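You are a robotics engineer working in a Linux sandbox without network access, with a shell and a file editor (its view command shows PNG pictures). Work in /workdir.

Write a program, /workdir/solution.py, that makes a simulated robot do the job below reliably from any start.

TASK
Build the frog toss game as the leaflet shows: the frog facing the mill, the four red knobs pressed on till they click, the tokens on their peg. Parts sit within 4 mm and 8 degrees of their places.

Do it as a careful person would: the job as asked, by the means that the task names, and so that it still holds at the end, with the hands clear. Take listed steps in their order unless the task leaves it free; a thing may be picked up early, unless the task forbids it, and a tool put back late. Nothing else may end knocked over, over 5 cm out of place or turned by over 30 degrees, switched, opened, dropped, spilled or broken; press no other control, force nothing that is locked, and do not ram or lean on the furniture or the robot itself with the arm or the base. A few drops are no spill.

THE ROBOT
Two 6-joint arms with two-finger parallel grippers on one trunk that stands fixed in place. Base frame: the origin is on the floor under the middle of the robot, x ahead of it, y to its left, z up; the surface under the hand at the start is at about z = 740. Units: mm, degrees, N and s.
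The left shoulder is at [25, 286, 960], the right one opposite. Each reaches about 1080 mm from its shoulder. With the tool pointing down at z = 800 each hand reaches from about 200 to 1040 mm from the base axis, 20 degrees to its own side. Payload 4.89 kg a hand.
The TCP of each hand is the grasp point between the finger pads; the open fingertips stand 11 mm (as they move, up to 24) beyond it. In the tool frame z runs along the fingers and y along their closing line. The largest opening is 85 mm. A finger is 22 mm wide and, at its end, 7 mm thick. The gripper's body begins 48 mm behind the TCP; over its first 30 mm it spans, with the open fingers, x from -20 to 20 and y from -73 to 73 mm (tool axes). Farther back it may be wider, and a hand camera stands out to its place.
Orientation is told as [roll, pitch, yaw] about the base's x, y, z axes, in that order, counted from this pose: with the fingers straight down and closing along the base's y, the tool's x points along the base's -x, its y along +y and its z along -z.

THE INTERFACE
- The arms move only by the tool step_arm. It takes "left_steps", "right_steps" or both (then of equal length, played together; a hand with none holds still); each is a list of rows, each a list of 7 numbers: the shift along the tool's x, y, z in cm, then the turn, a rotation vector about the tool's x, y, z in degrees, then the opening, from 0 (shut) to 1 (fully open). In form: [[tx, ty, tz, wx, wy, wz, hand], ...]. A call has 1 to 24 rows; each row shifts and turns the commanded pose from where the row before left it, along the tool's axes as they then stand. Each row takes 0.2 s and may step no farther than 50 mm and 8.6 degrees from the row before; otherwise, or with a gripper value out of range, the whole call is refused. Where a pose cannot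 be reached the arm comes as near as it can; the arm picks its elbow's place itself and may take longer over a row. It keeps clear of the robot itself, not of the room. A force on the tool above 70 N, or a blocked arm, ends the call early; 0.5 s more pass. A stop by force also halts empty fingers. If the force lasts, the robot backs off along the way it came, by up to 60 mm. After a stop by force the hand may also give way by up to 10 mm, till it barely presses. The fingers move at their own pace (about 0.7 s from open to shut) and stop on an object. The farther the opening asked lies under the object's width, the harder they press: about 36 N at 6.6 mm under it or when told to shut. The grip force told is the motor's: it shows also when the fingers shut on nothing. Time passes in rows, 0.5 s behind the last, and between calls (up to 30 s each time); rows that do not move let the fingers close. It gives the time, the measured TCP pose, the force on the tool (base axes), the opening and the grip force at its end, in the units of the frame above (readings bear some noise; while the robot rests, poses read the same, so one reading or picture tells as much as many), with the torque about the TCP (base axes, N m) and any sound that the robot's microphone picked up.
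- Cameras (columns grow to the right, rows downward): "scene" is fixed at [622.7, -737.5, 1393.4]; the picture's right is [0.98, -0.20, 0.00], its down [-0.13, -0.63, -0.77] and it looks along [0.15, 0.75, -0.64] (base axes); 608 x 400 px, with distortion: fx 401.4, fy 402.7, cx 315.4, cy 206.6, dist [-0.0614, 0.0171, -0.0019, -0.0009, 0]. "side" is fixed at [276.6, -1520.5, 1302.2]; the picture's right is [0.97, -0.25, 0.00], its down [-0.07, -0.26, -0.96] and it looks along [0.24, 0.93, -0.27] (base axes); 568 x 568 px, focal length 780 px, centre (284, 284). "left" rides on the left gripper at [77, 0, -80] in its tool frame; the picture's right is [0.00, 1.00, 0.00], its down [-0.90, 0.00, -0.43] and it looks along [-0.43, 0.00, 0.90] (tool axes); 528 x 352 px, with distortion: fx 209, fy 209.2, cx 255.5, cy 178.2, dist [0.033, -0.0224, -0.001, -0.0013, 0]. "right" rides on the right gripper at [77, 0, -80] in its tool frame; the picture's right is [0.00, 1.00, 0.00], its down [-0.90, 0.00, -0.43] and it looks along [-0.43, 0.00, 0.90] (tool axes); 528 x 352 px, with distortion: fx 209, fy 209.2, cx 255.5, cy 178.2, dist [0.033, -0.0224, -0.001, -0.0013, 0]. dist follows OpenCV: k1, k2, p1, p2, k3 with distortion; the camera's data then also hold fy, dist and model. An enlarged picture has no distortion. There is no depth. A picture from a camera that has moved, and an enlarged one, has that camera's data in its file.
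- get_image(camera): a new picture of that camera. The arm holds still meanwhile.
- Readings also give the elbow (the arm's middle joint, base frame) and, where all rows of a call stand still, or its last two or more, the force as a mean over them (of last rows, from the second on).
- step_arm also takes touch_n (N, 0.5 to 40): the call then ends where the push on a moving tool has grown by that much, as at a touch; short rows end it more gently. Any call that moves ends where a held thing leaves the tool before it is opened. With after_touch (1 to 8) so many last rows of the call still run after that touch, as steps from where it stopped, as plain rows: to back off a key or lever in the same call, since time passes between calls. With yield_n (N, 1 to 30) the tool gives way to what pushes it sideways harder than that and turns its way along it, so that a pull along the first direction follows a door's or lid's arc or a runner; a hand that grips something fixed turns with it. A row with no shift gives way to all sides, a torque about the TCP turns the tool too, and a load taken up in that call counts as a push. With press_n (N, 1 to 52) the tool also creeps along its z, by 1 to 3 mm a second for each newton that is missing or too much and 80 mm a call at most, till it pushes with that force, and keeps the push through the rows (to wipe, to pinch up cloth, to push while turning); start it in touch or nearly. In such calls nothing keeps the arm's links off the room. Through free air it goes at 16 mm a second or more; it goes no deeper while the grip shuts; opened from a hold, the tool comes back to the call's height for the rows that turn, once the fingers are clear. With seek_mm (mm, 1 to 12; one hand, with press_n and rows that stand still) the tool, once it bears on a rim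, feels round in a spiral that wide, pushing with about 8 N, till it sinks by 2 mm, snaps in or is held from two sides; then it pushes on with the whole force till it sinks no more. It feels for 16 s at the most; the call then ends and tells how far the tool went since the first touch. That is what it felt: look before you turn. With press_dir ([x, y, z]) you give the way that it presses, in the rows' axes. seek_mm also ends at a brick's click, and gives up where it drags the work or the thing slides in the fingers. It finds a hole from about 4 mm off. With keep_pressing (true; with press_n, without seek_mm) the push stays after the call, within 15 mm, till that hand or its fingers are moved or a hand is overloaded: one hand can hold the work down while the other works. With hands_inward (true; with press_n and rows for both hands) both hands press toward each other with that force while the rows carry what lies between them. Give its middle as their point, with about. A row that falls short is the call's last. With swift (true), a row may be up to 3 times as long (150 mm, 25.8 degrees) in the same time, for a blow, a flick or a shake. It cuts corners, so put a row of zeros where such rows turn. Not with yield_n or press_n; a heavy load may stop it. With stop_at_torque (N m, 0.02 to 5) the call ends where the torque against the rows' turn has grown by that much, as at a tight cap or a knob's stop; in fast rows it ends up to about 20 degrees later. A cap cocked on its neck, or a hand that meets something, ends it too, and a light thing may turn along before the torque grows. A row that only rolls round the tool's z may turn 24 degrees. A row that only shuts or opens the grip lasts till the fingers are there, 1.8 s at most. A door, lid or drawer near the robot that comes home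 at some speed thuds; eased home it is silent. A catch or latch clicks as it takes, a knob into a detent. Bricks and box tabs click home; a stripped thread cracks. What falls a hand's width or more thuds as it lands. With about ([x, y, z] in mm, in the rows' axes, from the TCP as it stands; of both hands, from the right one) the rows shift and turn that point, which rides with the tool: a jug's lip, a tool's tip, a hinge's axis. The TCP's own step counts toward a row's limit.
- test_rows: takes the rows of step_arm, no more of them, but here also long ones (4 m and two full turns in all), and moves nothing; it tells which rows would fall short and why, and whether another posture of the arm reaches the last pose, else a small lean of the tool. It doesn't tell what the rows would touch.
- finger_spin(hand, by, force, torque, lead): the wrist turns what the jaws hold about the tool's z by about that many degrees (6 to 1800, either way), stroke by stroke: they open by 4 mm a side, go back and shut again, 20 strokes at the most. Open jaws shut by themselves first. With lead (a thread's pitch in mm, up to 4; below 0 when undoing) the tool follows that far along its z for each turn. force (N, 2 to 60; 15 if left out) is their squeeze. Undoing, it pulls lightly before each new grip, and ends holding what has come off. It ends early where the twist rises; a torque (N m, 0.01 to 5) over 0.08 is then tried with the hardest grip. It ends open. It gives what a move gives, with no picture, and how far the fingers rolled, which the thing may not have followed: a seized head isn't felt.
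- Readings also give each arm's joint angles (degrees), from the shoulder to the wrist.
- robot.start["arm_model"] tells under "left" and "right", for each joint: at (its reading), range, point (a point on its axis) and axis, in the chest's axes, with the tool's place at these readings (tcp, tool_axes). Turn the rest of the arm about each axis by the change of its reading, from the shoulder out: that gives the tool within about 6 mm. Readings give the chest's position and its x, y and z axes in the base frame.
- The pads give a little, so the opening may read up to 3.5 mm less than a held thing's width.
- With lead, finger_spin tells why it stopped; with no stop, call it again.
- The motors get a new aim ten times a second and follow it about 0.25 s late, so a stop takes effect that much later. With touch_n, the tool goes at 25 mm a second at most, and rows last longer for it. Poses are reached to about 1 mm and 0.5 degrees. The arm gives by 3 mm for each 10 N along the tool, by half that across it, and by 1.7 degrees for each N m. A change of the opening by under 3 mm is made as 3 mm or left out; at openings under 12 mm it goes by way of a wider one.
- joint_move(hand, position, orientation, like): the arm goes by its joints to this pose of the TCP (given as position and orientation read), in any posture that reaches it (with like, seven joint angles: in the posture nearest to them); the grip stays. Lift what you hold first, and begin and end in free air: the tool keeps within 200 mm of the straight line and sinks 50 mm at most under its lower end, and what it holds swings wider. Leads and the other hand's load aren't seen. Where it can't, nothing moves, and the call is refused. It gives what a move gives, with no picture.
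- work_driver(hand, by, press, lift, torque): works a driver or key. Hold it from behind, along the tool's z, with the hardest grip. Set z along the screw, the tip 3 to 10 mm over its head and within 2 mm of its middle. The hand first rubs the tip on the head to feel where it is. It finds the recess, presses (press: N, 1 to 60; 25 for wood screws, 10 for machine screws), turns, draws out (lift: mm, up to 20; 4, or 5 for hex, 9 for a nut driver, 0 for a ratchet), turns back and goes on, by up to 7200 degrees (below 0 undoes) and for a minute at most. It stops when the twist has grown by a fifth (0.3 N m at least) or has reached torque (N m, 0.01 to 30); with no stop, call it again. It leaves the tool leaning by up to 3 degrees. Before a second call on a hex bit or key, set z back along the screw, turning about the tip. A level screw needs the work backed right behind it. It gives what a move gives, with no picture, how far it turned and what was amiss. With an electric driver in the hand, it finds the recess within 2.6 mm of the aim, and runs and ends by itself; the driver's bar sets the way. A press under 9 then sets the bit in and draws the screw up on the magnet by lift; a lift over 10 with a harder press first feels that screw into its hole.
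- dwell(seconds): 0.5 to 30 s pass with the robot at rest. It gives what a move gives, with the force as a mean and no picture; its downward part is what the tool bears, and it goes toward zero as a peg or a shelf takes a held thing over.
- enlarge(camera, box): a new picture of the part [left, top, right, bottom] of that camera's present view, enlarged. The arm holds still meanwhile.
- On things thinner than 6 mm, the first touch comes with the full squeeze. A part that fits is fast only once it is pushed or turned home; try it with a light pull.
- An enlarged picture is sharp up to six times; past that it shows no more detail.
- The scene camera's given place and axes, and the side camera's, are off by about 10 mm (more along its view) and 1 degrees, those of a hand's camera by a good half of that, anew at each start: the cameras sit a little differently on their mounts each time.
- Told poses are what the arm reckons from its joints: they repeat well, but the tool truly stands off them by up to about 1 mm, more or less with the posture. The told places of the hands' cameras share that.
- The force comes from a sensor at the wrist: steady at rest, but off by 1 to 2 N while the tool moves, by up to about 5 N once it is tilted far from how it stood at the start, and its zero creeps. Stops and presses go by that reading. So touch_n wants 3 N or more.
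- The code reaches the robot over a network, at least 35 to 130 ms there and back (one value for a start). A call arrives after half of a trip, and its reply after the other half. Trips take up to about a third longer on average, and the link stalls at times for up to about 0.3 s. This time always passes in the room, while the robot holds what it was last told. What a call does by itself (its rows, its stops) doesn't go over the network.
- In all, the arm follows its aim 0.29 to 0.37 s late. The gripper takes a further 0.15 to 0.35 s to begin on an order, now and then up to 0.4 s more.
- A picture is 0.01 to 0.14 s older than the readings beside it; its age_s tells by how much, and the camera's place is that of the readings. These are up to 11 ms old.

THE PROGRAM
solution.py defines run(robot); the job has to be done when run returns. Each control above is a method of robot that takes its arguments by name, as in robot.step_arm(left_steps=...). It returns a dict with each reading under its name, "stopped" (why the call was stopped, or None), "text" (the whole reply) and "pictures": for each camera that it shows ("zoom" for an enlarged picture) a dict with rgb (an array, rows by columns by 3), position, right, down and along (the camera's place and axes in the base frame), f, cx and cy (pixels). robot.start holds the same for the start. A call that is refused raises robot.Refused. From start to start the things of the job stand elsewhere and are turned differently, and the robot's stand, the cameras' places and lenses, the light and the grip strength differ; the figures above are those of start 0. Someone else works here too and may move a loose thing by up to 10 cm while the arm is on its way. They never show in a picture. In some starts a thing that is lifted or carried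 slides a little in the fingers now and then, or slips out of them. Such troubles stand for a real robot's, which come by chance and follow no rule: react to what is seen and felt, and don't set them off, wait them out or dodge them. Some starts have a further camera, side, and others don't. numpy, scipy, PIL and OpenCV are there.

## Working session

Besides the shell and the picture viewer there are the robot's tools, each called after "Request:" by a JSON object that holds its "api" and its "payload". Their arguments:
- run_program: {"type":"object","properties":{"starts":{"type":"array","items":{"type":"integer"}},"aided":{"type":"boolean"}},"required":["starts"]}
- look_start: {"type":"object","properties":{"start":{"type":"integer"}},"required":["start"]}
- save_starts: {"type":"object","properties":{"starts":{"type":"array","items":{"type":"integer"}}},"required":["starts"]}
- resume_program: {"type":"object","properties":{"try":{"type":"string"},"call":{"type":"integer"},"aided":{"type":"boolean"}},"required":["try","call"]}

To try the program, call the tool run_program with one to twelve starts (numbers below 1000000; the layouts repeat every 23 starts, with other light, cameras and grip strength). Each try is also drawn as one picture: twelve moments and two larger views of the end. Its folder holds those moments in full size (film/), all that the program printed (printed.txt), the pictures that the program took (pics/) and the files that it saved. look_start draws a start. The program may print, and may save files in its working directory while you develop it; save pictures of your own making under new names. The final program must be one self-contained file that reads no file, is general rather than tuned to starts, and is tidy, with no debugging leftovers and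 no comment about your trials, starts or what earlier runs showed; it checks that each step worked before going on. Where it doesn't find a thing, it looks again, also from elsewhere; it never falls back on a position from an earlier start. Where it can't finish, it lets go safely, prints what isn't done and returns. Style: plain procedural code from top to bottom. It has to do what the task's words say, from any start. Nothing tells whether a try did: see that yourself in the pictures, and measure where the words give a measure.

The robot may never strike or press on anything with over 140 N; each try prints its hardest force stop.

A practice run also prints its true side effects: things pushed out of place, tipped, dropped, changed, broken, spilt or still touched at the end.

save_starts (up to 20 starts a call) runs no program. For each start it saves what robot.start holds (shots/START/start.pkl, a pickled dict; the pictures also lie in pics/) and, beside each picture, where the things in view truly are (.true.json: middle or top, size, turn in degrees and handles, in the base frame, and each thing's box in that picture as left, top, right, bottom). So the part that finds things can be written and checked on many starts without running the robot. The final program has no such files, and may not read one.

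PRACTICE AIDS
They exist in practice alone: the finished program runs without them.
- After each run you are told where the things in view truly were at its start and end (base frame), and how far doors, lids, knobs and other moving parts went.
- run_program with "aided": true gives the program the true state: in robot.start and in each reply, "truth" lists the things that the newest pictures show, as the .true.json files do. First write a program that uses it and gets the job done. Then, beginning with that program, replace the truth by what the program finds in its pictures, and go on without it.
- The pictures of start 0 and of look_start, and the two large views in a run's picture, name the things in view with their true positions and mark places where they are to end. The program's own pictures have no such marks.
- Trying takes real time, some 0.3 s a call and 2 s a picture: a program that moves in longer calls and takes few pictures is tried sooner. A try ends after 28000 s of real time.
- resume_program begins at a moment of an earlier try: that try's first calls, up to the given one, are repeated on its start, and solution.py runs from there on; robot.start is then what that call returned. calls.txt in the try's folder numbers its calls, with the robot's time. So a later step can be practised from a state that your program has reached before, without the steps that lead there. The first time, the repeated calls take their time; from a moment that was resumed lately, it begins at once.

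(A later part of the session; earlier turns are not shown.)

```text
   69 stock [('cabinet', [780.0, 157.0, 776.0], 0, 1.0), ('deck', [701.0, 492.0, 763.0], 0, 1.0), ('tray', [755.0, -155.0, 758.0], 0, 1.0), ('back board', [885.0, -155.0, 791.0], 0, 1.0), ('token', [623.0, -80.0, 769.0], 1, 1.0), ('token', [623.0, -155.0, 769.0], 0, 1.0), ('token', [623.0, -230.0, 769.0], 2, 1.0), ('rack', [929.0, 455.0, 751.0], 0, 1.0), ('long divider', [950.0, 448.0, 767.0], 0, 1.0), ('short divider', [908.0, 461.0, 767.0], 0, 1.0), ('leaflet', [1125.0, 203.0, 871.0], 0, 1.0), ('frog', [619.0, 96.0, 768.0], 0, 1.04), ('knob', [610.0, 182.0, 752.0], 1, 1.41), ('mill', [724.0, -2.0, 753.0], 90, 1.13), ('knob', [567.0, -70.0, 753.0], 1, 1.47), ('knob', [931.0, -174.0, 752.0], 3, 1.21), ('knob', [961.0, -134.0, 752.0], 1, 1.35), ('bridge', [822.0, -365.0, 768.0], 0, 1.29), ('bridge', [625.0, -338.0, 768.0], 0, 1.28), ('post', [838.0, 10.0, 745.0], 90, 1.26), ('post', [923.0, 25.0, 762.0], 0, 1.14)] missing []
         (v1: 96)

start 62: the program did not end by itself; ended at 74 s after 114 calls; force stops 0; side effects: none; picture: runs/021_start62/film.png
truly, at the start (base frame, mm): green game cabinet middle [764.0, 122.0, 776.0], turned 159.0 degrees; long divider middle [984.0, 407.0, 767.0], turned -76.0 degrees; short divider middle [941.0, 397.0, 767.0], turned -76.0 degrees; cream game deck middle [743.0, 428.0, 763.0], turned -5.0 degrees; green back board middle [935.0, -205.0, 790.0], turned -90.0 degrees; brass frog middle [863.0, -205.0, 771.0], turned -90.0 degrees; black mill post middle [943.0, 43.0, 762.0], turned 129.0 degrees; blue bridge middle [781.0, -412.0, 768.0], turned 58.0 degrees; black mill post middle [902.0, -377.0, 762.0], turned 37.0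 degrees; blue bridge middle [1059.0, -183.0, 768.0], turned 132.0 degrees; red paddle mill middle [1006.0, -274.0, 754.0], turned 117.0 degrees; brass token middle [673.0, -130.0, 769.0], turned -90.0 degrees; brass token middle [673.0, -205.0, 769.0], turned -90.0 degrees; brass token middle [673.0, -280.0, 769.0], turned -90.0 degrees; red corner knob middle [1004.0, -160.0, 753.0], turned -48.0 degrees; red corner knob middle [865.0, -139.0, 765.0], turned -168.0 degrees
truly, at the end (base frame, mm): green game cabinet middle [764.0, 122.0, 776.0], turned 159.0 degrees; long divider middle [984.0, 407.0, 767.0], turned -76.0 degrees; short divider middle [941.0, 397.0, 767.0], turned -76.0 degrees; cream game deck middle [743.0, 428.0, 763.0], turned -5.0 degrees; green back board middle [935.0, -205.0, 790.0], turned -90.0 degrees; brass frog middle [863.0, -205.0, 771.0], turned -90.0 degrees; black mill post middle [943.0, 43.0, 762.0], turned 129.0 degrees; blue bridge middle [781.0, -412.0, 768.0], turned 58.0 degrees; black mill post middle [902.0, -377.0, 762.0], turned 37.0 degrees; blue bridge middle [1059.0, -183.0, 768.0], turned 132.0 degrees; red paddle mill middle [1006.0, -274.0, 754.0], turned 117.0 degrees; brass token middle [673.0, -130.0, 769.0], turned -90.0 degrees; brass token middle [673.0, -205.0, 769.0], turned -90.0 degrees; brass token middle [673.0, -280.0, 769.0], turned -90.0 degrees; red corner knob middle [1004.0, -160.0, 753.0], turned -48.0 degrees; red corner knob middle [865.0, -139.0, 765.0], turned -168.0 degrees

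start 63: the program ran to its end; ended at 1481 s after 1309 calls; force stops 0; side effects: none; picture: runs/021_start63/film.png
truly, at the start (base frame, mm): green game cabinet middle [740.0, 188.0, 776.0], turned -2.0 degrees; long divider middle [850.0, 550.0, 767.0], turned -79.0 degrees; short divider middle [807.0, 541.0, 767.0], turned -79.0 degrees; cream game deck middle [635.0, 525.0, 763.0], turned 3.0 degrees; green back board middle [835.0, -105.0, 790.0], turned -90.0 degrees; brass frog middle [980.0, -151.0, 767.0], turned -42.0 degrees; black mill post middle [779.0, -277.0, 748.0], turned -4.0 degrees; blue bridge middle [536.0, 82.0, 768.0], turned 68.0 degrees; black mill post middle [919.0, -72.0, 762.0], turned 68.0 degrees; blue bridge middle [609.0, 59.0, 747.0], turned 1.0 degrees; red paddle mill middle [512.0, -197.0, 754.0], turned 85.0 degrees; brass token middle [573.0, -30.0, 769.0], turned -90.0 degrees; brass token middle [573.0, -105.0, 769.0], turned -90.0 degrees; brass token middle [573.0, -180.0, 769.0], turned -90.0 degrees; red corner knob middle [513.0, 37.0, 753.0], turned 122.0 degrees; red corner knob middle [615.0, -300.0, 749.0], turned -4.0 degrees
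truly, at the end (base frame, mm): green game cabinet middle [746.0, 187.0, 776.0], turned -2.0 degrees; long divider middle [746.0, 187.0, 767.0], turned 178.0 degrees; short divider middle [747.0, 187.0, 767.0], turned 87.0 degrees; cream game deck middle [747.0, 187.0, 813.0], turned 177.0 degrees; green back board middle [743.0, 99.0, 836.0], turned 177.0 degrees; brass frog middle [745.0, 150.0, 835.0], turned 178.0 degrees; black mill post middle [779.0, -277.0, 748.0], turned -4.0 degrees; blue bridge middle [828.0, 190.0, 819.0], turned -3.0 degrees; black mill post middle [570.0, 151.0, 762.0], turned 0.0 degrees; blue bridge middle [668.0, 197.0, 819.0], turned 177.0 degrees; red paddle mill middle [512.0, -197.0, 754.0], turned 85.0 degrees; brass token middle [751.0, 262.0, 816.0], turned -41.0 degrees; brass token middle [750.0, 263.0, 823.0], turned -117.0 degrees; brass token middle [751.0, 263.0, 809.0], turned -32.0 degrees; red corner knob middle [640.0, 282.0, 815.0], turned -77.0 degrees; red corner knob middle [615.0, -300.0, 749.0], turned -4.0 degrees
[ 0.57 -0.04  0.85 | 0.08  0.29  0.00]
 1354 pressed 52 False [ 0.87 -0.14 -0.05 | 0.22  0.04  0.00]
 1355 TROUBLE the knob has not clicked
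--- call 1224 cpu 226
 1355 PLAN token left seat cost 3.2 width 32 tilts 2 0 [573. -29. 769.]
 1364 hover token left found 0.92 [ 0.32 -0.69  0.11 | 0.08 -1.30 -0.88] open 56.0
         (v73: 1)
 1369 shut gap 31.4 of 32.0 [ 0.46  0.46 -0.15 | 0.20 -0.08 -0.07] [-0.2, -0.3, -0.1]
 1380 look [0.78 0.9 ] 1 part [ 0.55  0.81 -0.09 | 0.65 -3.53  0.09] base [-0.09  0.25  0.00 |-0.00  0.00  0.05]
         (v74: 4)
 1382 look [0.74 0.92] 1 part [-0.22  0.19 -0.23 | 0.12 -0.31 -0.01] base [ 0.31 -0.19  0.00 |-0.00  0.00 -0.03]
         (v75: 4)
 1385 lined [-0.18  0.12  0.28 |-0.08 -0.11 -0.11] foot 0.21
 1388 entry 0 False [ 0.12  0.52 -5.32 |-0.08 -0.11 -0.11] [-0.5, -1.4, -0.8]
 1392 down False [ 0.22 -0.28  0.18 |-0.08 -0.11 -0.11] [-0.1, -0.5, 0.5]
 1392 look [0.69 0.89] 1 part [ 0.24  0.21  0.40 | 1.23  0.71  0.05] base [-0.05 -0.06  0.00 |-0.00 -0.00  0.00]
         (v76: 4)
 1392 foot [ 0.6 -0.2]
 1395 SET token 0.74 [-0.57 -0.07 -0.39 |-0.27 -1.58  0.75] [ 0.5 -0.4]
         (v77: 4)
 1406 knob touch left [ 0.12 -1.22  0.85 | 0.10  0.17  0.20]
 1412 pressed 52 False [ 0.42 -1.02 -0.05 | 0.32 -0.65  0.20]
 1413 TROUBLE the knob has not clicked
--- call 1263 cpu 234
 1413 PLAN token left seat cost 3.2 width 32 tilts 2 0 [ 572. -104.  768.]
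 1419 hover token left found 0.85 [ 0.87 -1.88 -0.24 | 1.16  1.55 -0.08] open 56.0
         (v78: 1)
 1424 shut gap 31.4 of 32.0 [-0.34  0.23 -0.14 |-0.04 -0.18 -0.03] [-0.5, -0.8, -0.3]
 1437 look [0.72 0.87] 1 part [ 0.61  1.20 -0.88 |-0.58  2.50  0.05] base [ 0.30  0.28  0.00 |-0.00  0.00 -0.13]
         (v79: 4)
 1439 look [0.78 0.84] 1 part [ 0.05  0.16  0.42 |-0.18 -0.06  0.09] base [ 0.19 -0.11  0.00 |-0.00  0.00 -0.01]
         (v80: 4)
 1448 lined [ 0.08 -0.33 -0.08 | 0.02  0.14 -0.32] foot 0.34
 1450 entry 0 False [ 0.08 -0.42 -5.38 | 0.02  0.14 -0.22] [0.1, -0.5, -0.7]
 1453 down False [ 0.04  0.00 -0.28 | 0.08  0.02 -0.22] [0.0, -0.8, 2.3]
 1453 look [0.73 0.84] 1 part [ 0.14  0.17 -0.13 | 0.84 -1.07  0.03] base [-0.05 -0.10  0.00 |-0.00  0.00  0.02]
         (v81: 4)
 1453 foot [ 0.3 -0.2]
 1457 SET token 0.70 [-0.17 -0.45 -0.40 |-0.79 -1.37 -1.10] [ 0.5 -0.4]
         (v82: 4)
 1470 knob touch left [ 0.21  0.01  0.94 | 0.10 -0.03  0.00]
 1475 pressed 52 False [ 0.81 -0.09  0.14 | 0.24 -0.27 -0.00]
 1476 TROUBLE the knob has not clicked
Not done: ['knob', 'post', 'mill']

start 64: the program ran to its end; ended at 1129 s after 916 calls; force stops 0; side effects: none; picture: runs/021_start64/film.png
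truly, at the start (base frame, mm): green game cabinet middle [671.0, 134.0, 776.0], turned 165.0 degrees; long divider middle [883.0, 489.0, 767.0], turned -81.0 degrees; short divider middle [840.0, 483.0, 767.0], turned -81.0 degrees; cream game deck middle [638.0, 419.0, 763.0], turned 77.0 degrees; green back board middle [835.0, -155.0, 790.0], turned -90.0 degrees; brass frog middle [666.0, -342.0, 767.0], turned 24.0 degrees; black mill post middle [512.0, -199.0, 762.0], turned 54.0 degrees; blue bridge middle [965.0, -139.0, 768.0], turned -102.0 degrees; black mill post middle [524.0, -139.0, 762.0], turned 11.0 degrees; blue bridge middle [913.0, -323.0, 768.0], turned -77.0 degrees; red paddle mill middle [734.0, -80.0, 770.0], turned 66.0 degrees; brass token middle [573.0, -80.0, 769.0], turned -90.0 degrees; brass token middle [573.0, -155.0, 769.0], turned -90.0 degrees; brass token middle [573.0, -230.0, 769.0], turned -90.0 degrees; red corner knob middle [788.0, -204.0, 765.0], turned -92.0 degrees; red corner knob middle [597.0, -30.0, 765.0], turned 146.0 degrees
truly, at the end (base frame, mm): green game cabinet middle [672.0, 134.0, 776.0], turned 165.0 degrees; long divider middle [672.0, 134.0, 767.0], turned 165.0 degrees; short divider middle [672.0, 134.0, 767.0], turned -105.0 degrees; cream game deck middle [672.0, 134.0, 813.0], turned 165.0 degrees; green back board middle [649.0, 49.0, 836.0], turned 165.0 degrees; brass frog middle [662.0, 98.0, 835.0], turned 165.0 degrees; black mill post middle [714.0, 147.0, 813.0], turned 165.0 degrees; blue bridge middle [751.0, 119.0, 819.0], turned 165.0 degrees; black mill post middle [643.0, 167.0, 813.0], turned -15.0 degrees; blue bridge middle [597.0, 161.0, 819.0], turned -15.0 degrees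; red paddle mill middle [678.0, 157.0, 828.0], turned -15.0 degrees; brass token middle [692.0, 206.0, 816.0], turned 28.0 degrees; brass token middle [691.0, 206.0, 809.0], turned -120.0 degrees; brass token middle [691.0, 207.0, 823.0], turned -45.0 degrees; red corner knob middle [802.0, 192.0, 815.0], turned -90.0 degrees; red corner knob middle [589.0, 250.0, 815.0], turned -87.0 degrees
0 |-0.00 -0.00 -0.02]
         (v82: 5)
 1003 lined [ 0.17 -0.04 -0.19 |-0.19  0.11  0.04] foot 0.18
 1006 entry 0 False [ 0.07 -0.04 -4.99 |-0.19  0.11  0.14] [-0.7, 0.2, 0.1]
 1010 down False [-0.13  0.16  0.21 |-0.19  0.11  0.14] [-0.7, 0.0, 1.5]
 1010 look [0.69 0.86] 1 part [-0.70  0.12  0.65 | 0.45  3.49  0.12] base [-0.00  0.20 -0.00 |-0.00 -0.00  0.01]
         (v83: 5)
 1010 foot [ 0.6 -0.5]
 1014 SET token 0.79 [ 0.14  0.40 -0.36 | 1.02 -1.54  0.51] [ 0.5 -0.4]
         (v84: 5)
--- call 844 cpu 186
 1014 PLAN token left seat cost 3.2 width 32 tilts 1 0 [573. -80. 769.]
 1030 hover token left found 0.94 [ 0.21 -0.72 -0.12 | 2.39  2.26  1.30] open 56.0
         (v85: 1)
 1036 shut gap 32.0 of 32.0 [ 0.20 -0.34  0.40 | 0.07 -0.17  0.19] [-0.3, 0.5, 0.7]
 1050 look [0.81 0.92] 1 part [ 0.67 -0.09 -0.54 |-0.59 -0.07 -0.16] base [-0.10 -0.28  0.00 |-0.00  0.00  0.06]
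         (v86: 4)
 1052 look [0.84 0.87] 1 part [-0.10 -0.01  0.10 | 0.01 -0.12 -0.11] base [ 0.19  0.06  0.00 |-0.00  0.00 -0.04]
         (v87: 4)
 1065 lined [ 0.32 -0.23  0.13 |-0.07 -0.07 -0.19] foot 0.40
 1067 entry 0 False [ 0.62  0.17 -5.07 |-0.07 -0.07 -0.19] [-0.8, -0.5, 0.2]
 1071 down False [ 0.40  0.13 -0.27 |-0.16 -0.02 -0.19] [-1.6, -0.1, 3.8]
 1071 look [0.79 0.87] 1 part [-0.08 -0.23  0.12 |-1.12  0.31  0.02] base [-0.16 -0.01  0.00 |-0.00  0.00 -0.01]
         (v88: 4)
 1071 foot [ 0.7 -0.4]
 1076 SET token 0.79 [-0.41  0.45  0.10 | 0.74 -1.41 -0.86] [0.6 0.1]
         (v89: 4)
--- call 883 cpu 194
 1076 PLAN token left seat cost 3.2 width 32 tilts 2 0 [ 573. -230.  769.]
 1089 hover token left found 0.91 [ 0.19  0.24  0.04 | 0.65  0.90 -0.08] open 56.0
         (v90: 1)
 1095 shut gap 30.7 of 32.0 [ 0.34  0.17 -0.14 |-0.04  0.10  0.22] [-0.2, -0.3, 1.1]
 1106 look [0.69 0.88] 1 part [ 0.10 -0.36 -0.18 | 0.67 -0.16 -0.14] base [ 0.30 -0.05  0.00 |-0.00  0.00  0.05]
         (v91: 4)
 1108 look [0.74 0.88] 1 part [-0.02  0.02 -0.06 | 0.13 -0.08  0.22] base [-0.08 -0.19  0.00 |-0.00  0.00 -0.02]
         (v92: 4)
 1110 lined [-0.16  0.03  0.06 |-0.11 -0.19 -0.26] foot 0.16
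 1113 entry 0 False [-0.06  0.03 -5.54 |-0.11 -0.19 -0.26] [0.2, -0.1, 0.0]
 1116 down False [-0.49  0.01  0.66 |-0.16 -0.10 -0.26] [-0.2, -0.5, 3.6]
 1116 look [0.69 0.86] 1 part [-0.61  0.00  0.92 |-1.00 -0.46 -0.02] base [-0.20  0.10  0.00 |-0.00  0.00 -0.05]
         (v93: 4)
 1116 foot [ 0.3 -0.3]
 1120 SET token 0.69 [ 0.56 -0.01 -0.34 | 0.60  0.72 -0.49] [ 0.5 -0.3]
         (v94: 4)
Not done: []

start 65: the program crashed; ended at 1775 s after 1720 calls; force stops 0; side effects: sapo token1 is still touched; picture: runs/021_start65/film.png
truly, at the start (base frame, mm): green game cabinet middle [659.0, 233.0, 776.0], turned -15.0 degrees; long divider middle [896.0, 472.0, 767.0], turned -96.0 degrees; short divider middle [852.0, 477.0, 767.0], turned -96.0 degrees; cream game deck middle [666.0, 594.0, 763.0], turned -94.0 degrees; green back board middle [835.0, -55.0, 790.0], turned -90.0 degrees; brass frog middle [763.0, -55.0, 771.0], turned -90.0 degrees; black mill post middle [505.0, -72.0, 762.0], turned 42.0 degrees; blue bridge middle [884.0, 237.0, 768.0], turned -117.0 degrees; black mill post middle [566.0, -241.0, 762.0], turned -3.0 degrees; blue bridge middle [796.0, -251.0, 768.0], turned 141.0 degrees; red paddle mill middle [651.0, -228.0, 754.0], turned -170.0 degrees; brass token middle [573.0, 20.0, 769.0], turned -90.0 degrees; brass token middle [573.0, -55.0, 769.0], turned -90.0 degrees; brass token middle [573.0, -130.0, 769.0], turned -90.0 degrees; red corner knob middle [672.0, -145.0, 765.0], turned -146.0 degrees; red corner knob middle [735.0, -156.0, 765.0], turned 64.0 degrees
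truly, at the end (base frame, mm): green game cabinet middle [659.0, 233.0, 776.0], turned -15.0 degrees; long divider middle [659.0, 233.0, 767.0], turned -15.0 degrees; short divider middle [659.0, 233.0, 767.0], turned 75.0 degrees; cream game deck middle [660.0, 232.0, 813.0], turned 166.0 degrees; green back board middle [638.0, 147.0, 836.0], turned 166.0 degrees; brass frog middle [651.0, 195.0, 835.0], turned 166.0 degrees; black mill post middle [702.0, 246.0, 813.0], turned -14.0 degrees; blue bridge middle [584.0, 258.0, 819.0], turned -14.0 degrees; black mill post middle [630.0, 265.0, 813.0], turned -14.0 degrees; blue bridge middle [739.0, 218.0, 819.0], turned 165.0 degrees; red paddle mill middle [666.0, 255.0, 828.0], turned 165.0 degrees; brass token middle [678.0, 306.0, 887.0], turned 145.0 degrees; brass token middle [573.0, -55.0, 769.0], turned -90.0 degrees; brass token middle [573.0, -130.0, 769.0], turned -90.0 degrees; red corner knob middle [576.0, 347.0, 815.0], turned 50.0 degrees; red corner knob middle [734.0, -155.0, 765.0], turned 145.0 degrees
6 hover bridge left found 0.93 [ 0.17 -0.09  0.08 |-0.10  0.08 -0.06] open 82.0
         (v85: 1)
 1673 shut gap 58.0 of 58.0 [ 0.08 -0.16 -0.03 | 0.05  0.01 -0.04] [0.5, -0.8, -0.8]
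 1674 TROUBLE the left arm finds no clear way
 1686 put down [ 0.11 -0.21  0.07 |-0.05  0.09 -0.10]
--- call 1668 cpu 292
 1689 PLAN bridge left seat cost 3.2 width 14 tilts 30 30 [850. 150. 768.]
 1693 hover bridge left found 0.94 [-0.25 -0.33  0.37 | 0.12 -0.08 -0.12] open 38.0
         (v86: 1)
 1700 shut gap 14.0 of 14.0 [ 0.39  0.45 -0.61 |-0.05  0.12 -0.23] [0.5, -1.9, -1.6]
 1714 look [0.8  0.91] 1 part [ 0.06  0.30  0.96 |-0.43 -0.19 -0.41] base [ 0.67  0.20  0.00 |-0.00  0.00  0.06]
         (v87: 4)
 1716 look [0.82 0.91] 1 part [-0.00  0.07 -0.32 | 0.19 -0.02  0.05] base [-0.01 -0.02 -0.00 |-0.00  0.00  0.01]
         (v88: 4)
 1727 lined [ 0.04  0.04 -0.51 | 0.06  0.06 -0.19] foot 0.14
 1730 entry 0 False [ 0.24 -0.14 -5.90 | 0.09  0.15 -0.19] [-0.5, -1.5, -0.7]
 1732 down False [ 0.44  0.04  0.09 | 0.06  0.06 -0.19] [-1.0, -1.4, 1.7]
 1732 look [0.86 0.92] 1 part [ 0.01 -0.06  0.05 |-0.39 -0.19 -0.00] base [ 0.08  0.02  0.00 |-0.00  0.00 -0.01]
         (v89: 4)
 1732 foot [0.6 0.1]
 1736 SET bridge 0.96 [-0.36 -0.06  0.03 |-0.13  0.10 -0.25] [0.5 0.1]
         (v90: 4)
--- call 1705 cpu 295
 1736 PLAN token left seat cost 2.0 width 32 tilts 2 0 [573.  20. 768.]
 1752 hover token left found 0.94 [ 0.32  0.42  0.44 | 0.47  3.71 -0.70] open 56.0
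         (v91: 1)
 1758 shut gap 31.7 of 32.0 [ 0.86 -0.29 -0.15 | 0.11 -0.13 -0.05] [0.6, -1.4, -0.3]
 1772 look [0.73 0.89] 1 part [ 0.24 -0.51 -1.18 | 2.69 -0.33  0.08] base [-0.79  0.13  0.00 |-0.00  0.00 -0.12]
         (v92: 4)
 1772 TROUBLE the token sits askew in the fingers
 1775 TROUBLE there is no place to put the token down
 1775 TROUBLE there is no place to put the token down
 1775 TROUBLE there is no place to put the token down
 1775 TROUBLE there is no place to put the token down
 1775 TROUBLE there is no place to put the token down
 1775 TROUBLE there is no place to put the token down
Traceback (most recent call last):
  File "program", line 1751, in run
  File "program", line 1663, in free_hands
  File "program", line 1500, in put_away
<run_path>.Trouble: there is no place to put the token down

start 66: the program crashed; ended at 1411 s after 1265 calls; force stops 0; side effects: sapo token2 is still touched; picture: runs/021_start66/film.png
truly, at the start (base frame, mm): green game cabinet middle [817.0, 176.0, 776.0], turned -9.0 degrees; long divider middle [978.0, 441.0, 767.0], turned -69.0 degrees; short divider middle [937.0, 425.0, 767.0], turned -69.0 degrees; cream game deck middle [740.0, 487.0, 763.0], turned -85.0 degrees; green back board middle [935.0, -155.0, 790.0], turned -90.0 degrees; brass frog middle [655.0, -327.0, 767.0], turned 57.0 degrees; black mill post middle [640.0, 110.0, 762.0], turned -81.0 degrees; blue bridge middle [982.0, 111.0, 768.0], turned 83.0 degrees; black mill post middle [975.0, 19.0, 762.0], turned 97.0 degrees; blue bridge middle [925.0, -327.0, 768.0], turned 28.0 degrees; red paddle mill middle [765.0, -342.0, 754.0], turned -127.0 degrees; brass token middle [673.0, -80.0, 769.0], turned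 -90.0 degrees; brass token middle [673.0, -155.0, 769.0], turned -90.0 degrees; brass token middle [673.0, -230.0, 769.0], turned -90.0 degrees; red corner knob middle [737.0, -246.0, 765.0], turned 33.0 degrees; red corner knob middle [687.0, 41.0, 753.0], turned 106.0 degrees
truly, at the end (base frame, mm): green game cabinet middle [816.0, 174.0, 776.0], turned -8.0 degrees; long divider middle [816.0, 174.0, 767.0], turned 172.0 degrees; short divider middle [816.0, 174.0, 767.0], turned 82.0 degrees; cream game deck middle [816.0, 174.0, 813.0], turned 173.0 degrees; green back board middle [804.0, 87.0, 836.0], turned 173.0 degrees; brass frog middle [811.0, 137.0, 835.0], turned 172.0 degrees; black mill post middle [855.0, 193.0, 813.0], turned -7.0 degrees; blue bridge middle [669.0, 29.0, 768.0], turned -30.0 degrees; black mill post middle [782.0, 203.0, 813.0], turned 173.0 degrees; blue bridge middle [737.0, 191.0, 819.0], turned -7.0 degrees; red paddle mill middle [819.0, 198.0, 828.0], turned -7.0 degrees; brass token middle [673.0, -80.0, 769.0], turned -90.0 degrees; brass token middle [824.0, 248.0, 888.0], turned 125.0 degrees; brass token middle [673.0, -230.0, 769.0], turned -90.0 degrees; red corner knob middle [937.0, 249.0, 815.0], turned 132.0 degrees; red corner knob middle [695.0, 99.0, 815.0], turned -48.0 degrees
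  0.00] [-0.1, -1.0, 0.9]
 1264 TROUBLE the left arm finds no clear way
 1277 put down [ 0.12 -0.08  0.53 |-0.10 -0.20  0.07]
--- call 1217 cpu 184
 1280 PLAN bridge left seat cost 2.5 width 14 tilts 15 15 [669.  30. 768.]
 1282 hover bridge left found 0.93 [-0.29 -0.33  0.36 | 0.07 -0.98 -0.01] open 33.0
         (v87: 1)
 1288 shut gap 14.0 of 14.0 [ 0.04 -0.05 -0.62 | 0.03 -0.02  0.03] [-0.7, -0.4, 0.4]
 1289 TROUBLE the left arm finds no clear way
 1300 put down [ 0.24  0.03  0.89 | 0.02  0.22  0.07]
--- call 1227 cpu 189
 1304 PLAN bridge left seat cost 3.6 width 14 tilts 30 30 [671.  30. 768.]
 1306 hover bridge left found 0.92 [-0.02  0.28  0.31 |-0.30 -0.76 -0.15] open 33.0
         (v88: 1)
 1312 shut gap 14.0 of 14.0 [-0.34 -0.05 -0.47 |-0.11 -0.27  0.15] [-0.9, -0.2, 0.3]
 1314 TROUBLE the left arm finds no clear way
 1325 put down [ 0.86 -0.50  0.81 |-0.17 -0.00 -0.00]
--- call 1237 cpu 194
 1328 PLAN bridge right seat cost 6.9 width 14 tilts 45 45 [669.  30. 768.]
 1340 hover bridge right found 0.94 [ 1.95  0.51  0.21 | 0.10 -0.30 -0.02] open 38.0
         (v89: 1)
 1345 shut gap 14.0 of 14.0 [-0.24 -0.58  0.47 | 0.32  0.10 -0.06] [-1.5, 0.6, -1.4]
 1347 TROUBLE the right arm finds no clear way
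 1365 put down [-0.66  0.10 -0.22 | 0.06 -0.04  0.23]
--- call 1250 cpu 199
 1369 PLAN token left seat cost 2.0 width 32 tilts 3 0 [ 675. -154.  768.]
 1386 hover token left found 0.87 [-2.93 -1.29 -0.54 |-0.28 -1.20  0.63] open 56.0
         (v90: 1)
 1392 shut gap 31.2 of 32.0 [ 0.42  0.01  0.14 | 0.33  0.21 -0.07] [0.4, -0.4, 0.3]
 1409 look [0.79 0.91] 1 part [ 0.21 -0.15 -1.70 | 0.66  3.69  0.09] base [ 0.06  0.11  0.00 |-0.00  0.00  0.02]
         (v91: 4)
 1409 TROUBLE the token sits askew in the fingers
 1411 TROUBLE there is no place to put the token down
 1411 TROUBLE there is no place to put the token down
 1411 TROUBLE there is no place to put the token down
 1411 TROUBLE there is no place to put the token down
 1411 TROUBLE there is no place to put the token down
 1411 TROUBLE there is no place to put the token down
Traceback (most recent call last):
  File "program", line 1751, in run
  File "program", line 1663, in free_hands
  File "program", line 1500, in put_away
<run_path>.Trouble: there is no place to put the token down

start 67: the program crashed; ended at 1315 s after 1049 calls; force stops 0; side effects: sapo token1 is still touched; picture: runs/021_start67/film.png
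truly, at the start (base frame, mm): green game cabinet middle [811.0, 101.0, 776.0], turned 159.0 degrees; long divider middle [911.0, 390.0, 767.0], turned -110.0 degrees; short divider middle [870.0, 405.0, 767.0], turned -110.0 degrees; cream game deck middle [704.0, 440.0, 763.0], turned 90.0 degrees; green back board middle [885.0, -205.0, 790.0], turned -90.0 degrees; brass frog middle [838.0, -387.0, 760.0], turned -10.0 degrees; black mill post middle [574.0, -202.0, 762.0], turned 131.0 degrees; blue bridge middle [617.0, 25.0, 768.0], turned 63.0 degrees; black mill post middle [568.0, -148.0, 762.0], turned 36.0 degrees; blue bridge middle [672.0, -395.0, 768.0], turned 7.0 degrees; red paddle mill middle [743.0, -361.0, 762.0], turned 77.0 degrees; brass token middle [623.0, -130.0, 769.0], turned -90.0 degrees; brass token middle [623.0, -205.0, 769.0], turned -90.0 degrees; brass token middle [623.0, -280.0, 769.0], turned -90.0 degrees; red corner knob middle [935.0, -131.0, 753.0], turned 129.0 degrees; red corner knob middle [672.0, -214.0, 765.0], turned -71.0 degrees
truly, at the end (base frame, mm): green game cabinet middle [812.0, 101.0, 776.0], turned 159.0 degrees; long divider middle [813.0, 100.0, 767.0], turned -21.0 degrees; short divider middle [812.0, 100.0, 767.0], turned 69.0 degrees; cream game deck middle [813.0, 101.0, 813.0], turned 159.0 degrees; green back board middle [781.0, 18.0, 836.0], turned 159.0 degrees; brass frog middle [799.0, 66.0, 835.0], turned 159.0 degrees; black mill post middle [856.0, 110.0, 813.0], turned 158.0 degrees; blue bridge middle [741.0, 135.0, 819.0], turned -21.0 degrees; black mill post middle [787.0, 137.0, 813.0], turned 160.0 degrees; blue bridge middle [622.0, -10.0, 768.0], turned -180.0 degrees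; red paddle mill middle [821.0, 123.0, 828.0], turned 159.0 degrees; brass token middle [840.0, 172.0, 888.0], turned -128.0 degrees; brass token middle [839.0, 171.0, 809.0], turned 71.0 degrees; brass token middle [623.0, -280.0, 769.0], turned -90.0 degrees; red corner knob middle [882.0, -23.0, 815.0], turned 130.0 degrees; red corner knob middle [947.0, 145.0, 815.0], turned -120.0 degrees
er bridge left found 0.92 [-0.33  0.14  0.12 | 0.06  0.12 -0.03] open 38.0
         (v91: 1)
 1201 shut gap 14.0 of 14.0 [-0.05 -0.44 -0.16 | 0.20 -0.02  0.28] [-1.7, -0.7, -0.3]
 1202 TROUBLE the left arm finds no clear way
 1213 put down [ 1.03  0.07  0.60 | 0.00 -0.30  0.20]
--- call 995 cpu 198
 1216 PLAN token left seat cost 2.0 width 32 tilts 2 0 [ 623. -207.  767.]
 1227 hover token left found 0.91 [-0.35  0.95  0.55 |-0.40  0.52  0.91] open 56.0
         (v92: 1)
 1233 shut gap 32.0 of 32.0 [ 0.39  0.27 -0.23 |-0.08 -0.21  0.10] [-1.3, -1.4, -0.1]
 1250 look [0.79 0.9 ] 1 part [ 0.71 -0.52 -1.45 |-2.45  0.29  0.04] base [ 0.01  0.01  0.00 | 0.00  0.00 -0.05]
         (v93: 4)
 1252 look [0.78 0.89] 1 part [-0.12 -0.12  0.12 |-0.37 -0.33  0.03] base [ 0.09 -0.11  0.00 | 0.00  0.00  0.02]
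         (v94: 4)
 1264 lined [ 0.08 -0.24 -0.43 | 0.07 -0.01  0.05] foot 0.25
 1266 entry 0 False [ 0.38 -0.34 -4.63 | 0.07 -0.01  0.05] [-1.6, -0.9, -0.6]
 1271 down False [ 0.02 -0.07  0.48 |-0.02 -0.13  0.05] [-0.7, -2.0, 3.6]
 1271 look [0.75 0.89] 1 part [-0.16 -0.16 -0.07 | 0.72  0.38  0.17] base [ 0.07 -0.01  0.00 |-0.00  0.00  0.03]
         (v95: 4)
 1271 foot [0.2 0.6]
 1275 SET token 0.83 [ 0.29 -0.29 -0.15 | 2.79 -1.17 -0.50] [ 0.4 -0.1]
         (v96: 4)
--- call 1033 cpu 207
 1275 PLAN token left seat cost 3.2 width 32 tilts 3 0 [ 623. -131.  767.]
 1296 hover token left found 0.89 [-0.36  0.07  0.63 |-0.75  0.53  1.26] open 56.0
         (v97: 1)
 1302 shut gap 32.0 of 32.0 [-0.60  0.59  0.08 |-0.04  0.08 -0.29] [-0.6, -1.2, -0.2]
 1313 look [0.72 0.9 ] 1 part [ 0.25 -0.12 -1.18 |-3.11 -1.38 -0.04] base [-0.17  0.18  0.00 |-0.00 -0.00  0.00]
         (v98: 4)
 1313 TROUBLE the token sits askew in the fingers
 1315 TROUBLE there is no place to put the token down
 1315 TROUBLE there is no place to put the token down
 1315 TROUBLE there is no place to put the token down
 1315 TROUBLE there is no place to put the token down
 1315 TROUBLE there is no place to put the token down
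 1315 TROUBLE there is no place to put the token down
Traceback (most recent call last):
  File "program", line 1751, in run
  File "program", line 1663, in free_hands
  File "program", line 1500, in put_away
<run_path>.Trouble: there is no place to put the token down

start 68: the program crashed; ended at 1495 s after 1092 calls; force stops 0; side effects: sapo token1 is still touched; picture: runs/021_start68/film.png
truly, at the start (base frame, mm): green game cabinet middle [853.0, 295.0, 776.0], turned 178.0 degrees; long divider middle [952.0, 550.0, 767.0], turned -90.0 degrees; short divider middle [908.0, 550.0, 767.0], turned -90.0 degrees; cream game deck middle [769.0, 559.0, 763.0], turned -88.0 degrees; green back board middle [935.0, -55.0, 790.0], turned -90.0 degrees; brass frog middle [908.0, -261.0, 767.0], turned 68.0 degrees; black mill post middle [1032.0, 29.0, 762.0], turned 118.0 degrees; blue bridge middle [615.0, 111.0, 768.0], turned 101.0 degrees; black mill post middle [622.0, 54.0, 762.0], turned 49.0 degrees; blue bridge middle [773.0, -265.0, 747.0], turned -179.0 degrees; red paddle mill middle [778.0, -221.0, 754.0], turned 178.0 degrees; brass token middle [673.0, 20.0, 769.0], turned -90.0 degrees; brass token middle [673.0, -55.0, 769.0], turned -90.0 degrees; brass token middle [673.0, -130.0, 769.0], turned -90.0 degrees; red corner knob middle [879.0, 91.0, 749.0], turned -105.0 degrees; red corner knob middle [692.0, 219.0, 753.0], turned 53.0 degrees
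truly, at the end (base frame, mm): green game cabinet middle [853.0, 296.0, 776.0], turned 178.0 degrees; long divider middle [853.0, 296.0, 767.0], turned 178.0 degrees; short divider middle [853.0, 296.0, 767.0], turned 87.0 degrees; cream game deck middle [853.0, 296.0, 813.0], turned 177.0 degrees; green back board middle [849.0, 208.0, 836.0], turned 177.0 degrees; brass frog middle [852.0, 259.0, 835.0], turned 177.0 degrees; black mill post middle [818.0, 322.0, 813.0], turned 178.0 degrees; blue bridge middle [774.0, 306.0, 819.0], turned 177.0 degrees; black mill post middle [892.0, 319.0, 813.0], turned 177.0 degrees; blue bridge middle [651.0, 139.0, 768.0], turned -180.0 degrees; red paddle mill middle [855.0, 320.0, 828.0], turned 178.0 degrees; brass token middle [856.0, 371.0, 888.0], turned -80.0 degrees; brass token middle [857.0, 371.0, 816.0], turned 72.0 degrees; brass token middle [857.0, 371.0, 809.0], turned 87.0 degrees; red corner knob middle [967.0, 381.0, 815.0], turned 61.0 degrees; red corner knob middle [739.0, 210.0, 815.0], turned 48.0 degrees
.22 |-0.02 -0.11  0.02] [-0.3, 0.2, 3.8]
 1384 look [0.73 0.92] 1 part [-0.23  0.06  0.20 | 0.99  0.49 -0.19] base [-0.02  0.08  0.00 |-0.00  0.00 -0.03]
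         (v97: 5)
 1384 foot [ 0.6 -0.4]
 1389 SET token 0.71 [-0.51 -0.31 -0.66 | 1.73  2.11  0.66] [ 0.7 -0.7]
         (v98: 5)
--- call 1030 cpu 281
 1389 PLAN token left seat cost 3.2 width 32 tilts 2 0 [673. -56. 768.]
 1410 hover token left found 0.91 [ 0.18  1.47  0.42 |-0.06  0.37 -1.00] open 56.0
         (v99: 1)
 1416 shut gap 32.0 of 32.0 [ 0.85 -0.23  0.03 |-0.09  0.14  0.08] [-0.3, 0.4, 1.0]
 1434 look [0.79 0.94] 1 part [ 0.69  0.14 -0.81 |-1.37 -0.38  0.09] base [ 0.23 -0.27  0.00 | 0.00  0.00  0.07]
         (v100: 5)
 1436 look [0.79 0.94] 1 part [-0.19  0.03 -0.02 | 0.12 -0.18  0.10] base [-0.18  0.36  0.00 |-0.00  0.00 -0.07]
         (v101: 5)
 1446 lined [-0.19  0.19  0.25 | 0.04  0.19  0.01] foot 0.27
 1448 entry 0 False [ 0.21 -0.31 -5.45 | 0.04  0.19  0.01] [0.0, -0.1, 0.7]
 1452 down False [ 0.32 -0.45 -0.15 |-0.06  0.16  0.01] [-0.1, 0.0, 2.3]
 1452 look [0.73 0.94] 1 part [-0.14  0.00 -0.16 | 0.47  0.43 -0.11] base [-0.01 -0.13  0.00 | 0.00  0.00 -0.01]
         (v102: 5)
 1452 foot [0.4 0. ]
 1456 SET token 0.70 [-0.23  0.28 -0.09 | 2.40  0.87 -0.78] [ 0.5 -0.1]
         (v103: 5)
--- call 1074 cpu 288
 1456 PLAN token left seat cost 3.2 width 32 tilts 3 0 [673.  20. 768.]
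 1474 hover token left found 0.88 [ 0.38  0.19  0.30 |-0.14  0.06  0.23] open 56.0
         (v104: 1)
 1480 shut gap 32.0 of 32.0 [-0.62 -0.48  0.36 |-0.08 -0.19  0.19] [0.1, -0.2, 1.9]
 1493 look [0.72 0.92] 1 part [ 0.27 -0.14 -0.78 | 1.13 -0.98  0.11] base [ 0.22  0.21  0.00 |-0.00  0.00 -0.01]
         (v105: 5)
 1493 TROUBLE the token sits askew in the fingers
 1495 TROUBLE there is no place to put the token down
 1495 TROUBLE there is no place to put the token down
 1495 TROUBLE there is no place to put the token down
 1495 TROUBLE there is no place to put the token down
 1495 TROUBLE there is no place to put the token down
 1495 TROUBLE there is no place to put the token down
Traceback (most recent call last):
  File "program", line 1751, in run
  File "program", line 1663, in free_hands
  File "program", line 1500, in put_away
<run_path>.Trouble: there is no place to put the token down

start 69: the program ran to its end; ended at 1154 s after 983 calls; force stops 0; side effects: none; picture: runs/021_start69/film.png
truly, at the start (base frame, mm): green game cabinet middle [714.0, 96.0, 776.0], turned -81.0 degrees; long divider middle [966.0, 329.0, 767.0], turned -124.0 degrees; short divider middle [930.0, 353.0, 767.0], turned -124.0 degrees; cream game deck middle [632.0, 419.0, 763.0], turned -80.0 degrees; green back board middle [835.0, -205.0, 790.0], turned -90.0 degrees; brass frog middle [543.0, -34.0, 767.0], turned -26.0 degrees; black mill post middle [897.0, -113.0, 762.0], turned 129.0 degrees; blue bridge middle [878.0, 35.0, 768.0], turned 178.0 degrees; black mill post middle [880.0, -219.0, 762.0], turned 96.0 degrees; blue bridge middle [901.0, -26.0, 768.0], turned 84.0 degrees; red paddle mill middle [740.0, -162.0, 770.0],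 turned -86.0 degrees; brass token middle [573.0, -130.0, 769.0], turned -90.0 degrees; brass token middle [573.0, -205.0, 769.0], turned -90.0 degrees; brass token middle [573.0, -280.0, 769.0], turned -90.0 degrees; red corner knob middle [607.0, -330.0, 765.0], turned -3.0 degrees; red corner knob middle [505.0, -245.0, 753.0], turned -160.0 degrees
truly, at the end (base frame, mm): green game cabinet middle [715.0, 96.0, 776.0], turned -81.0 degrees; long divider middle [715.0, 96.0, 767.0], turned 99.0 degrees; short divider middle [715.0, 96.0, 767.0], turned 9.0 degrees; cream game deck middle [716.0, 96.0, 813.0], turned 99.0 degrees; green back board middle [629.0, 83.0, 836.0], turned 98.0 degrees; brass frog middle [678.0, 90.0, 835.0], turned 98.0 degrees; black mill post middle [745.0, 63.0, 813.0], turned 99.0 degrees; blue bridge middle [709.0, 176.0, 819.0], turned 99.0 degrees; black mill post middle [734.0, 136.0, 813.0], turned -81.0 degrees; blue bridge middle [733.0, 18.0, 819.0], turned -81.0 degrees; red paddle mill middle [739.0, 100.0, 828.0], turned -82.0 degrees; brass token middle [790.0, 107.0, 809.0], turned 113.0 degrees; brass token middle [789.0, 107.0, 816.0], turned 9.0 degrees; brass token middle [790.0, 107.0, 823.0], turned 24.0 degrees; red corner knob middle [788.0, 218.0, 815.0], turned 56.0 degrees; red corner knob middle [820.0, 1.0, 815.0], turned -35.0 degrees
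.00 | 0.00  0.00  0.00]
         (v85: 5)
 1024 lined [ 0.05 -0.26 -0.03 | 0.11  0.11  0.24] foot 0.26
 1026 entry 0 False [-0.01 -0.07 -5.23 |-0.19 -0.00 -0.16] [0.8, -0.2, -1.1]
 1031 down False [ 0.39 -0.67 -0.03 |-0.19 -0.00 -0.16] [1.6, 0.3, 0.3]
 1031 look [0.73 0.88] 1 part [-0.19 -0.02  0.01 | 0.98  0.20 -0.04] base [ 0.03 -0.18  0.00 | 0.00  0.00  0.02]
         (v86: 5)
 1031 foot [ 0.7 -0. ]
 1035 SET token 0.71 [-0.55 -0.18  0.09 | 1.83  2.25  0.35] [0.7 0.1]
         (v87: 5)
--- call 901 cpu 204
 1035 PLAN token left seat cost 3.2 width 32 tilts 1 0 [ 572. -205.  769.]
 1053 hover token left found 0.88 [ 0.11 -0.15 -0.31 | 0.91  1.35 -0.82] open 56.0
         (v88: 1)
 1059 shut gap 31.2 of 32.0 [ 0.97  0.13  0.21 |-0.24 -0.02  0.08] [0.5, -0.3, 0.5]
 1072 look [0.78 0.9 ] 1 part [ 0.01 -0.07 -0.12 |-2.74  0.38 -0.02] base [-0.01 -0.20  0.00 |-0.00  0.00  0.01]
         (v89: 5)
 1074 look [0.73 0.91] 1 part [-0.12 -0.01 -0.06 | 0.44 -0.17 -0.02] base [-0.19  0.05  0.00 |-0.00  0.00 -0.03]
         (v90: 5)
 1081 lined [ 0.06  0.00  0.26 | 0.17  0.16  0.10] foot 0.06
 1084 entry 0 False [ 0.16 -0.30 -4.64 | 0.17  0.16  0.10] [1.1, 0.0, -1.4]
 1088 down False [-0.14  0.30 -0.24 | 0.17  0.16  0.10] [0.9, 0.4, 2.2]
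 1088 look [0.63 0.89] 1 part [ 0.25 -0.09 -0.20 |-0.07  0.32 -0.05] base [ 0.11  0.00  0.00 | 0.00  0.00  0.02]
         (v91: 5)
 1088 foot [ 0.5 -0. ]
 1092 SET token 0.71 [ 0.07  0.49 -0.28 | 2.19  0.47  0.62] [ 0.6 -0.3]
         (v92: 5)
--- call 941 cpu 212
 1092 PLAN token left seat cost 3.2 width 32 tilts 2 0 [ 572. -281.  769.]
 1106 hover token left found 0.89 [ 0.17  0.33 -0.10 | 0.80  1.10 -1.25] open 56.0
         (v93: 1)
 1112 shut gap 30.8 of 32.0 [-0.23 -0.11 -0.34 | 0.09 -0.10 -0.09] [0.8, -1.0, -0.4]
 1126 look [0.78 0.88] 1 part [-0.46 -0.23 -0.06 |-0.72 -0.18  0.05] base [-0.20  0.03  0.00 | 0.00  0.00 -0.02]
         (v94: 5)
 1128 look [0.78 0.88] 1 part [ 0.02 -0.00 -0.21 |-0.38 -0.06 -0.15] base [ 0.09 -0.18  0.00 |-0.00  0.00 -0.00]
         (v95: 5)
 1133 lined [-0.16 -0.15  1.01 |-0.01  0.02 -0.12] foot 0.22
 1136 entry 0 False [-0.06 -0.05 -4.39 |-0.01  0.02 -0.12] [0.5, 0.3, -1.6]
 1139 down False [ 0.24 -0.45  0.21 |-0.01  0.02 -0.12] [0.3, 0.7, 2.4]
 1139 look [0.67 0.91] 1 part [-0.15 -0.06  0.27 | 0.37 -0.10 -0.09] base [-0.00 -0.00  0.00 | 0.00  0.00 -0.01]
         (v96: 5)
 1139 foot [ 0.6 -0.1]
 1143 SET token 0.71 [-0.61 -0.10 -0.31 | 2.53 -0.03  1.11] [ 0.6 -0.3]
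         (v97: 5)
Not done: []
```

```bash
cd /workdir; ls; wc -l src/*.py
```

```text
bak
dev
m.png
m2.png
pics
runs
shots
solution.py
src
start0
tab.py
  184 src/a_base.py
  143 src/b_parts.py
  115 src/c_arm.py
  123 src/d_eye.py
  140 src/e_fit.py
  284 src/f_find.py
  260 src/g_plan.py
  396 src/h_act.py
  109 src/i_task.py
 1754 total
```

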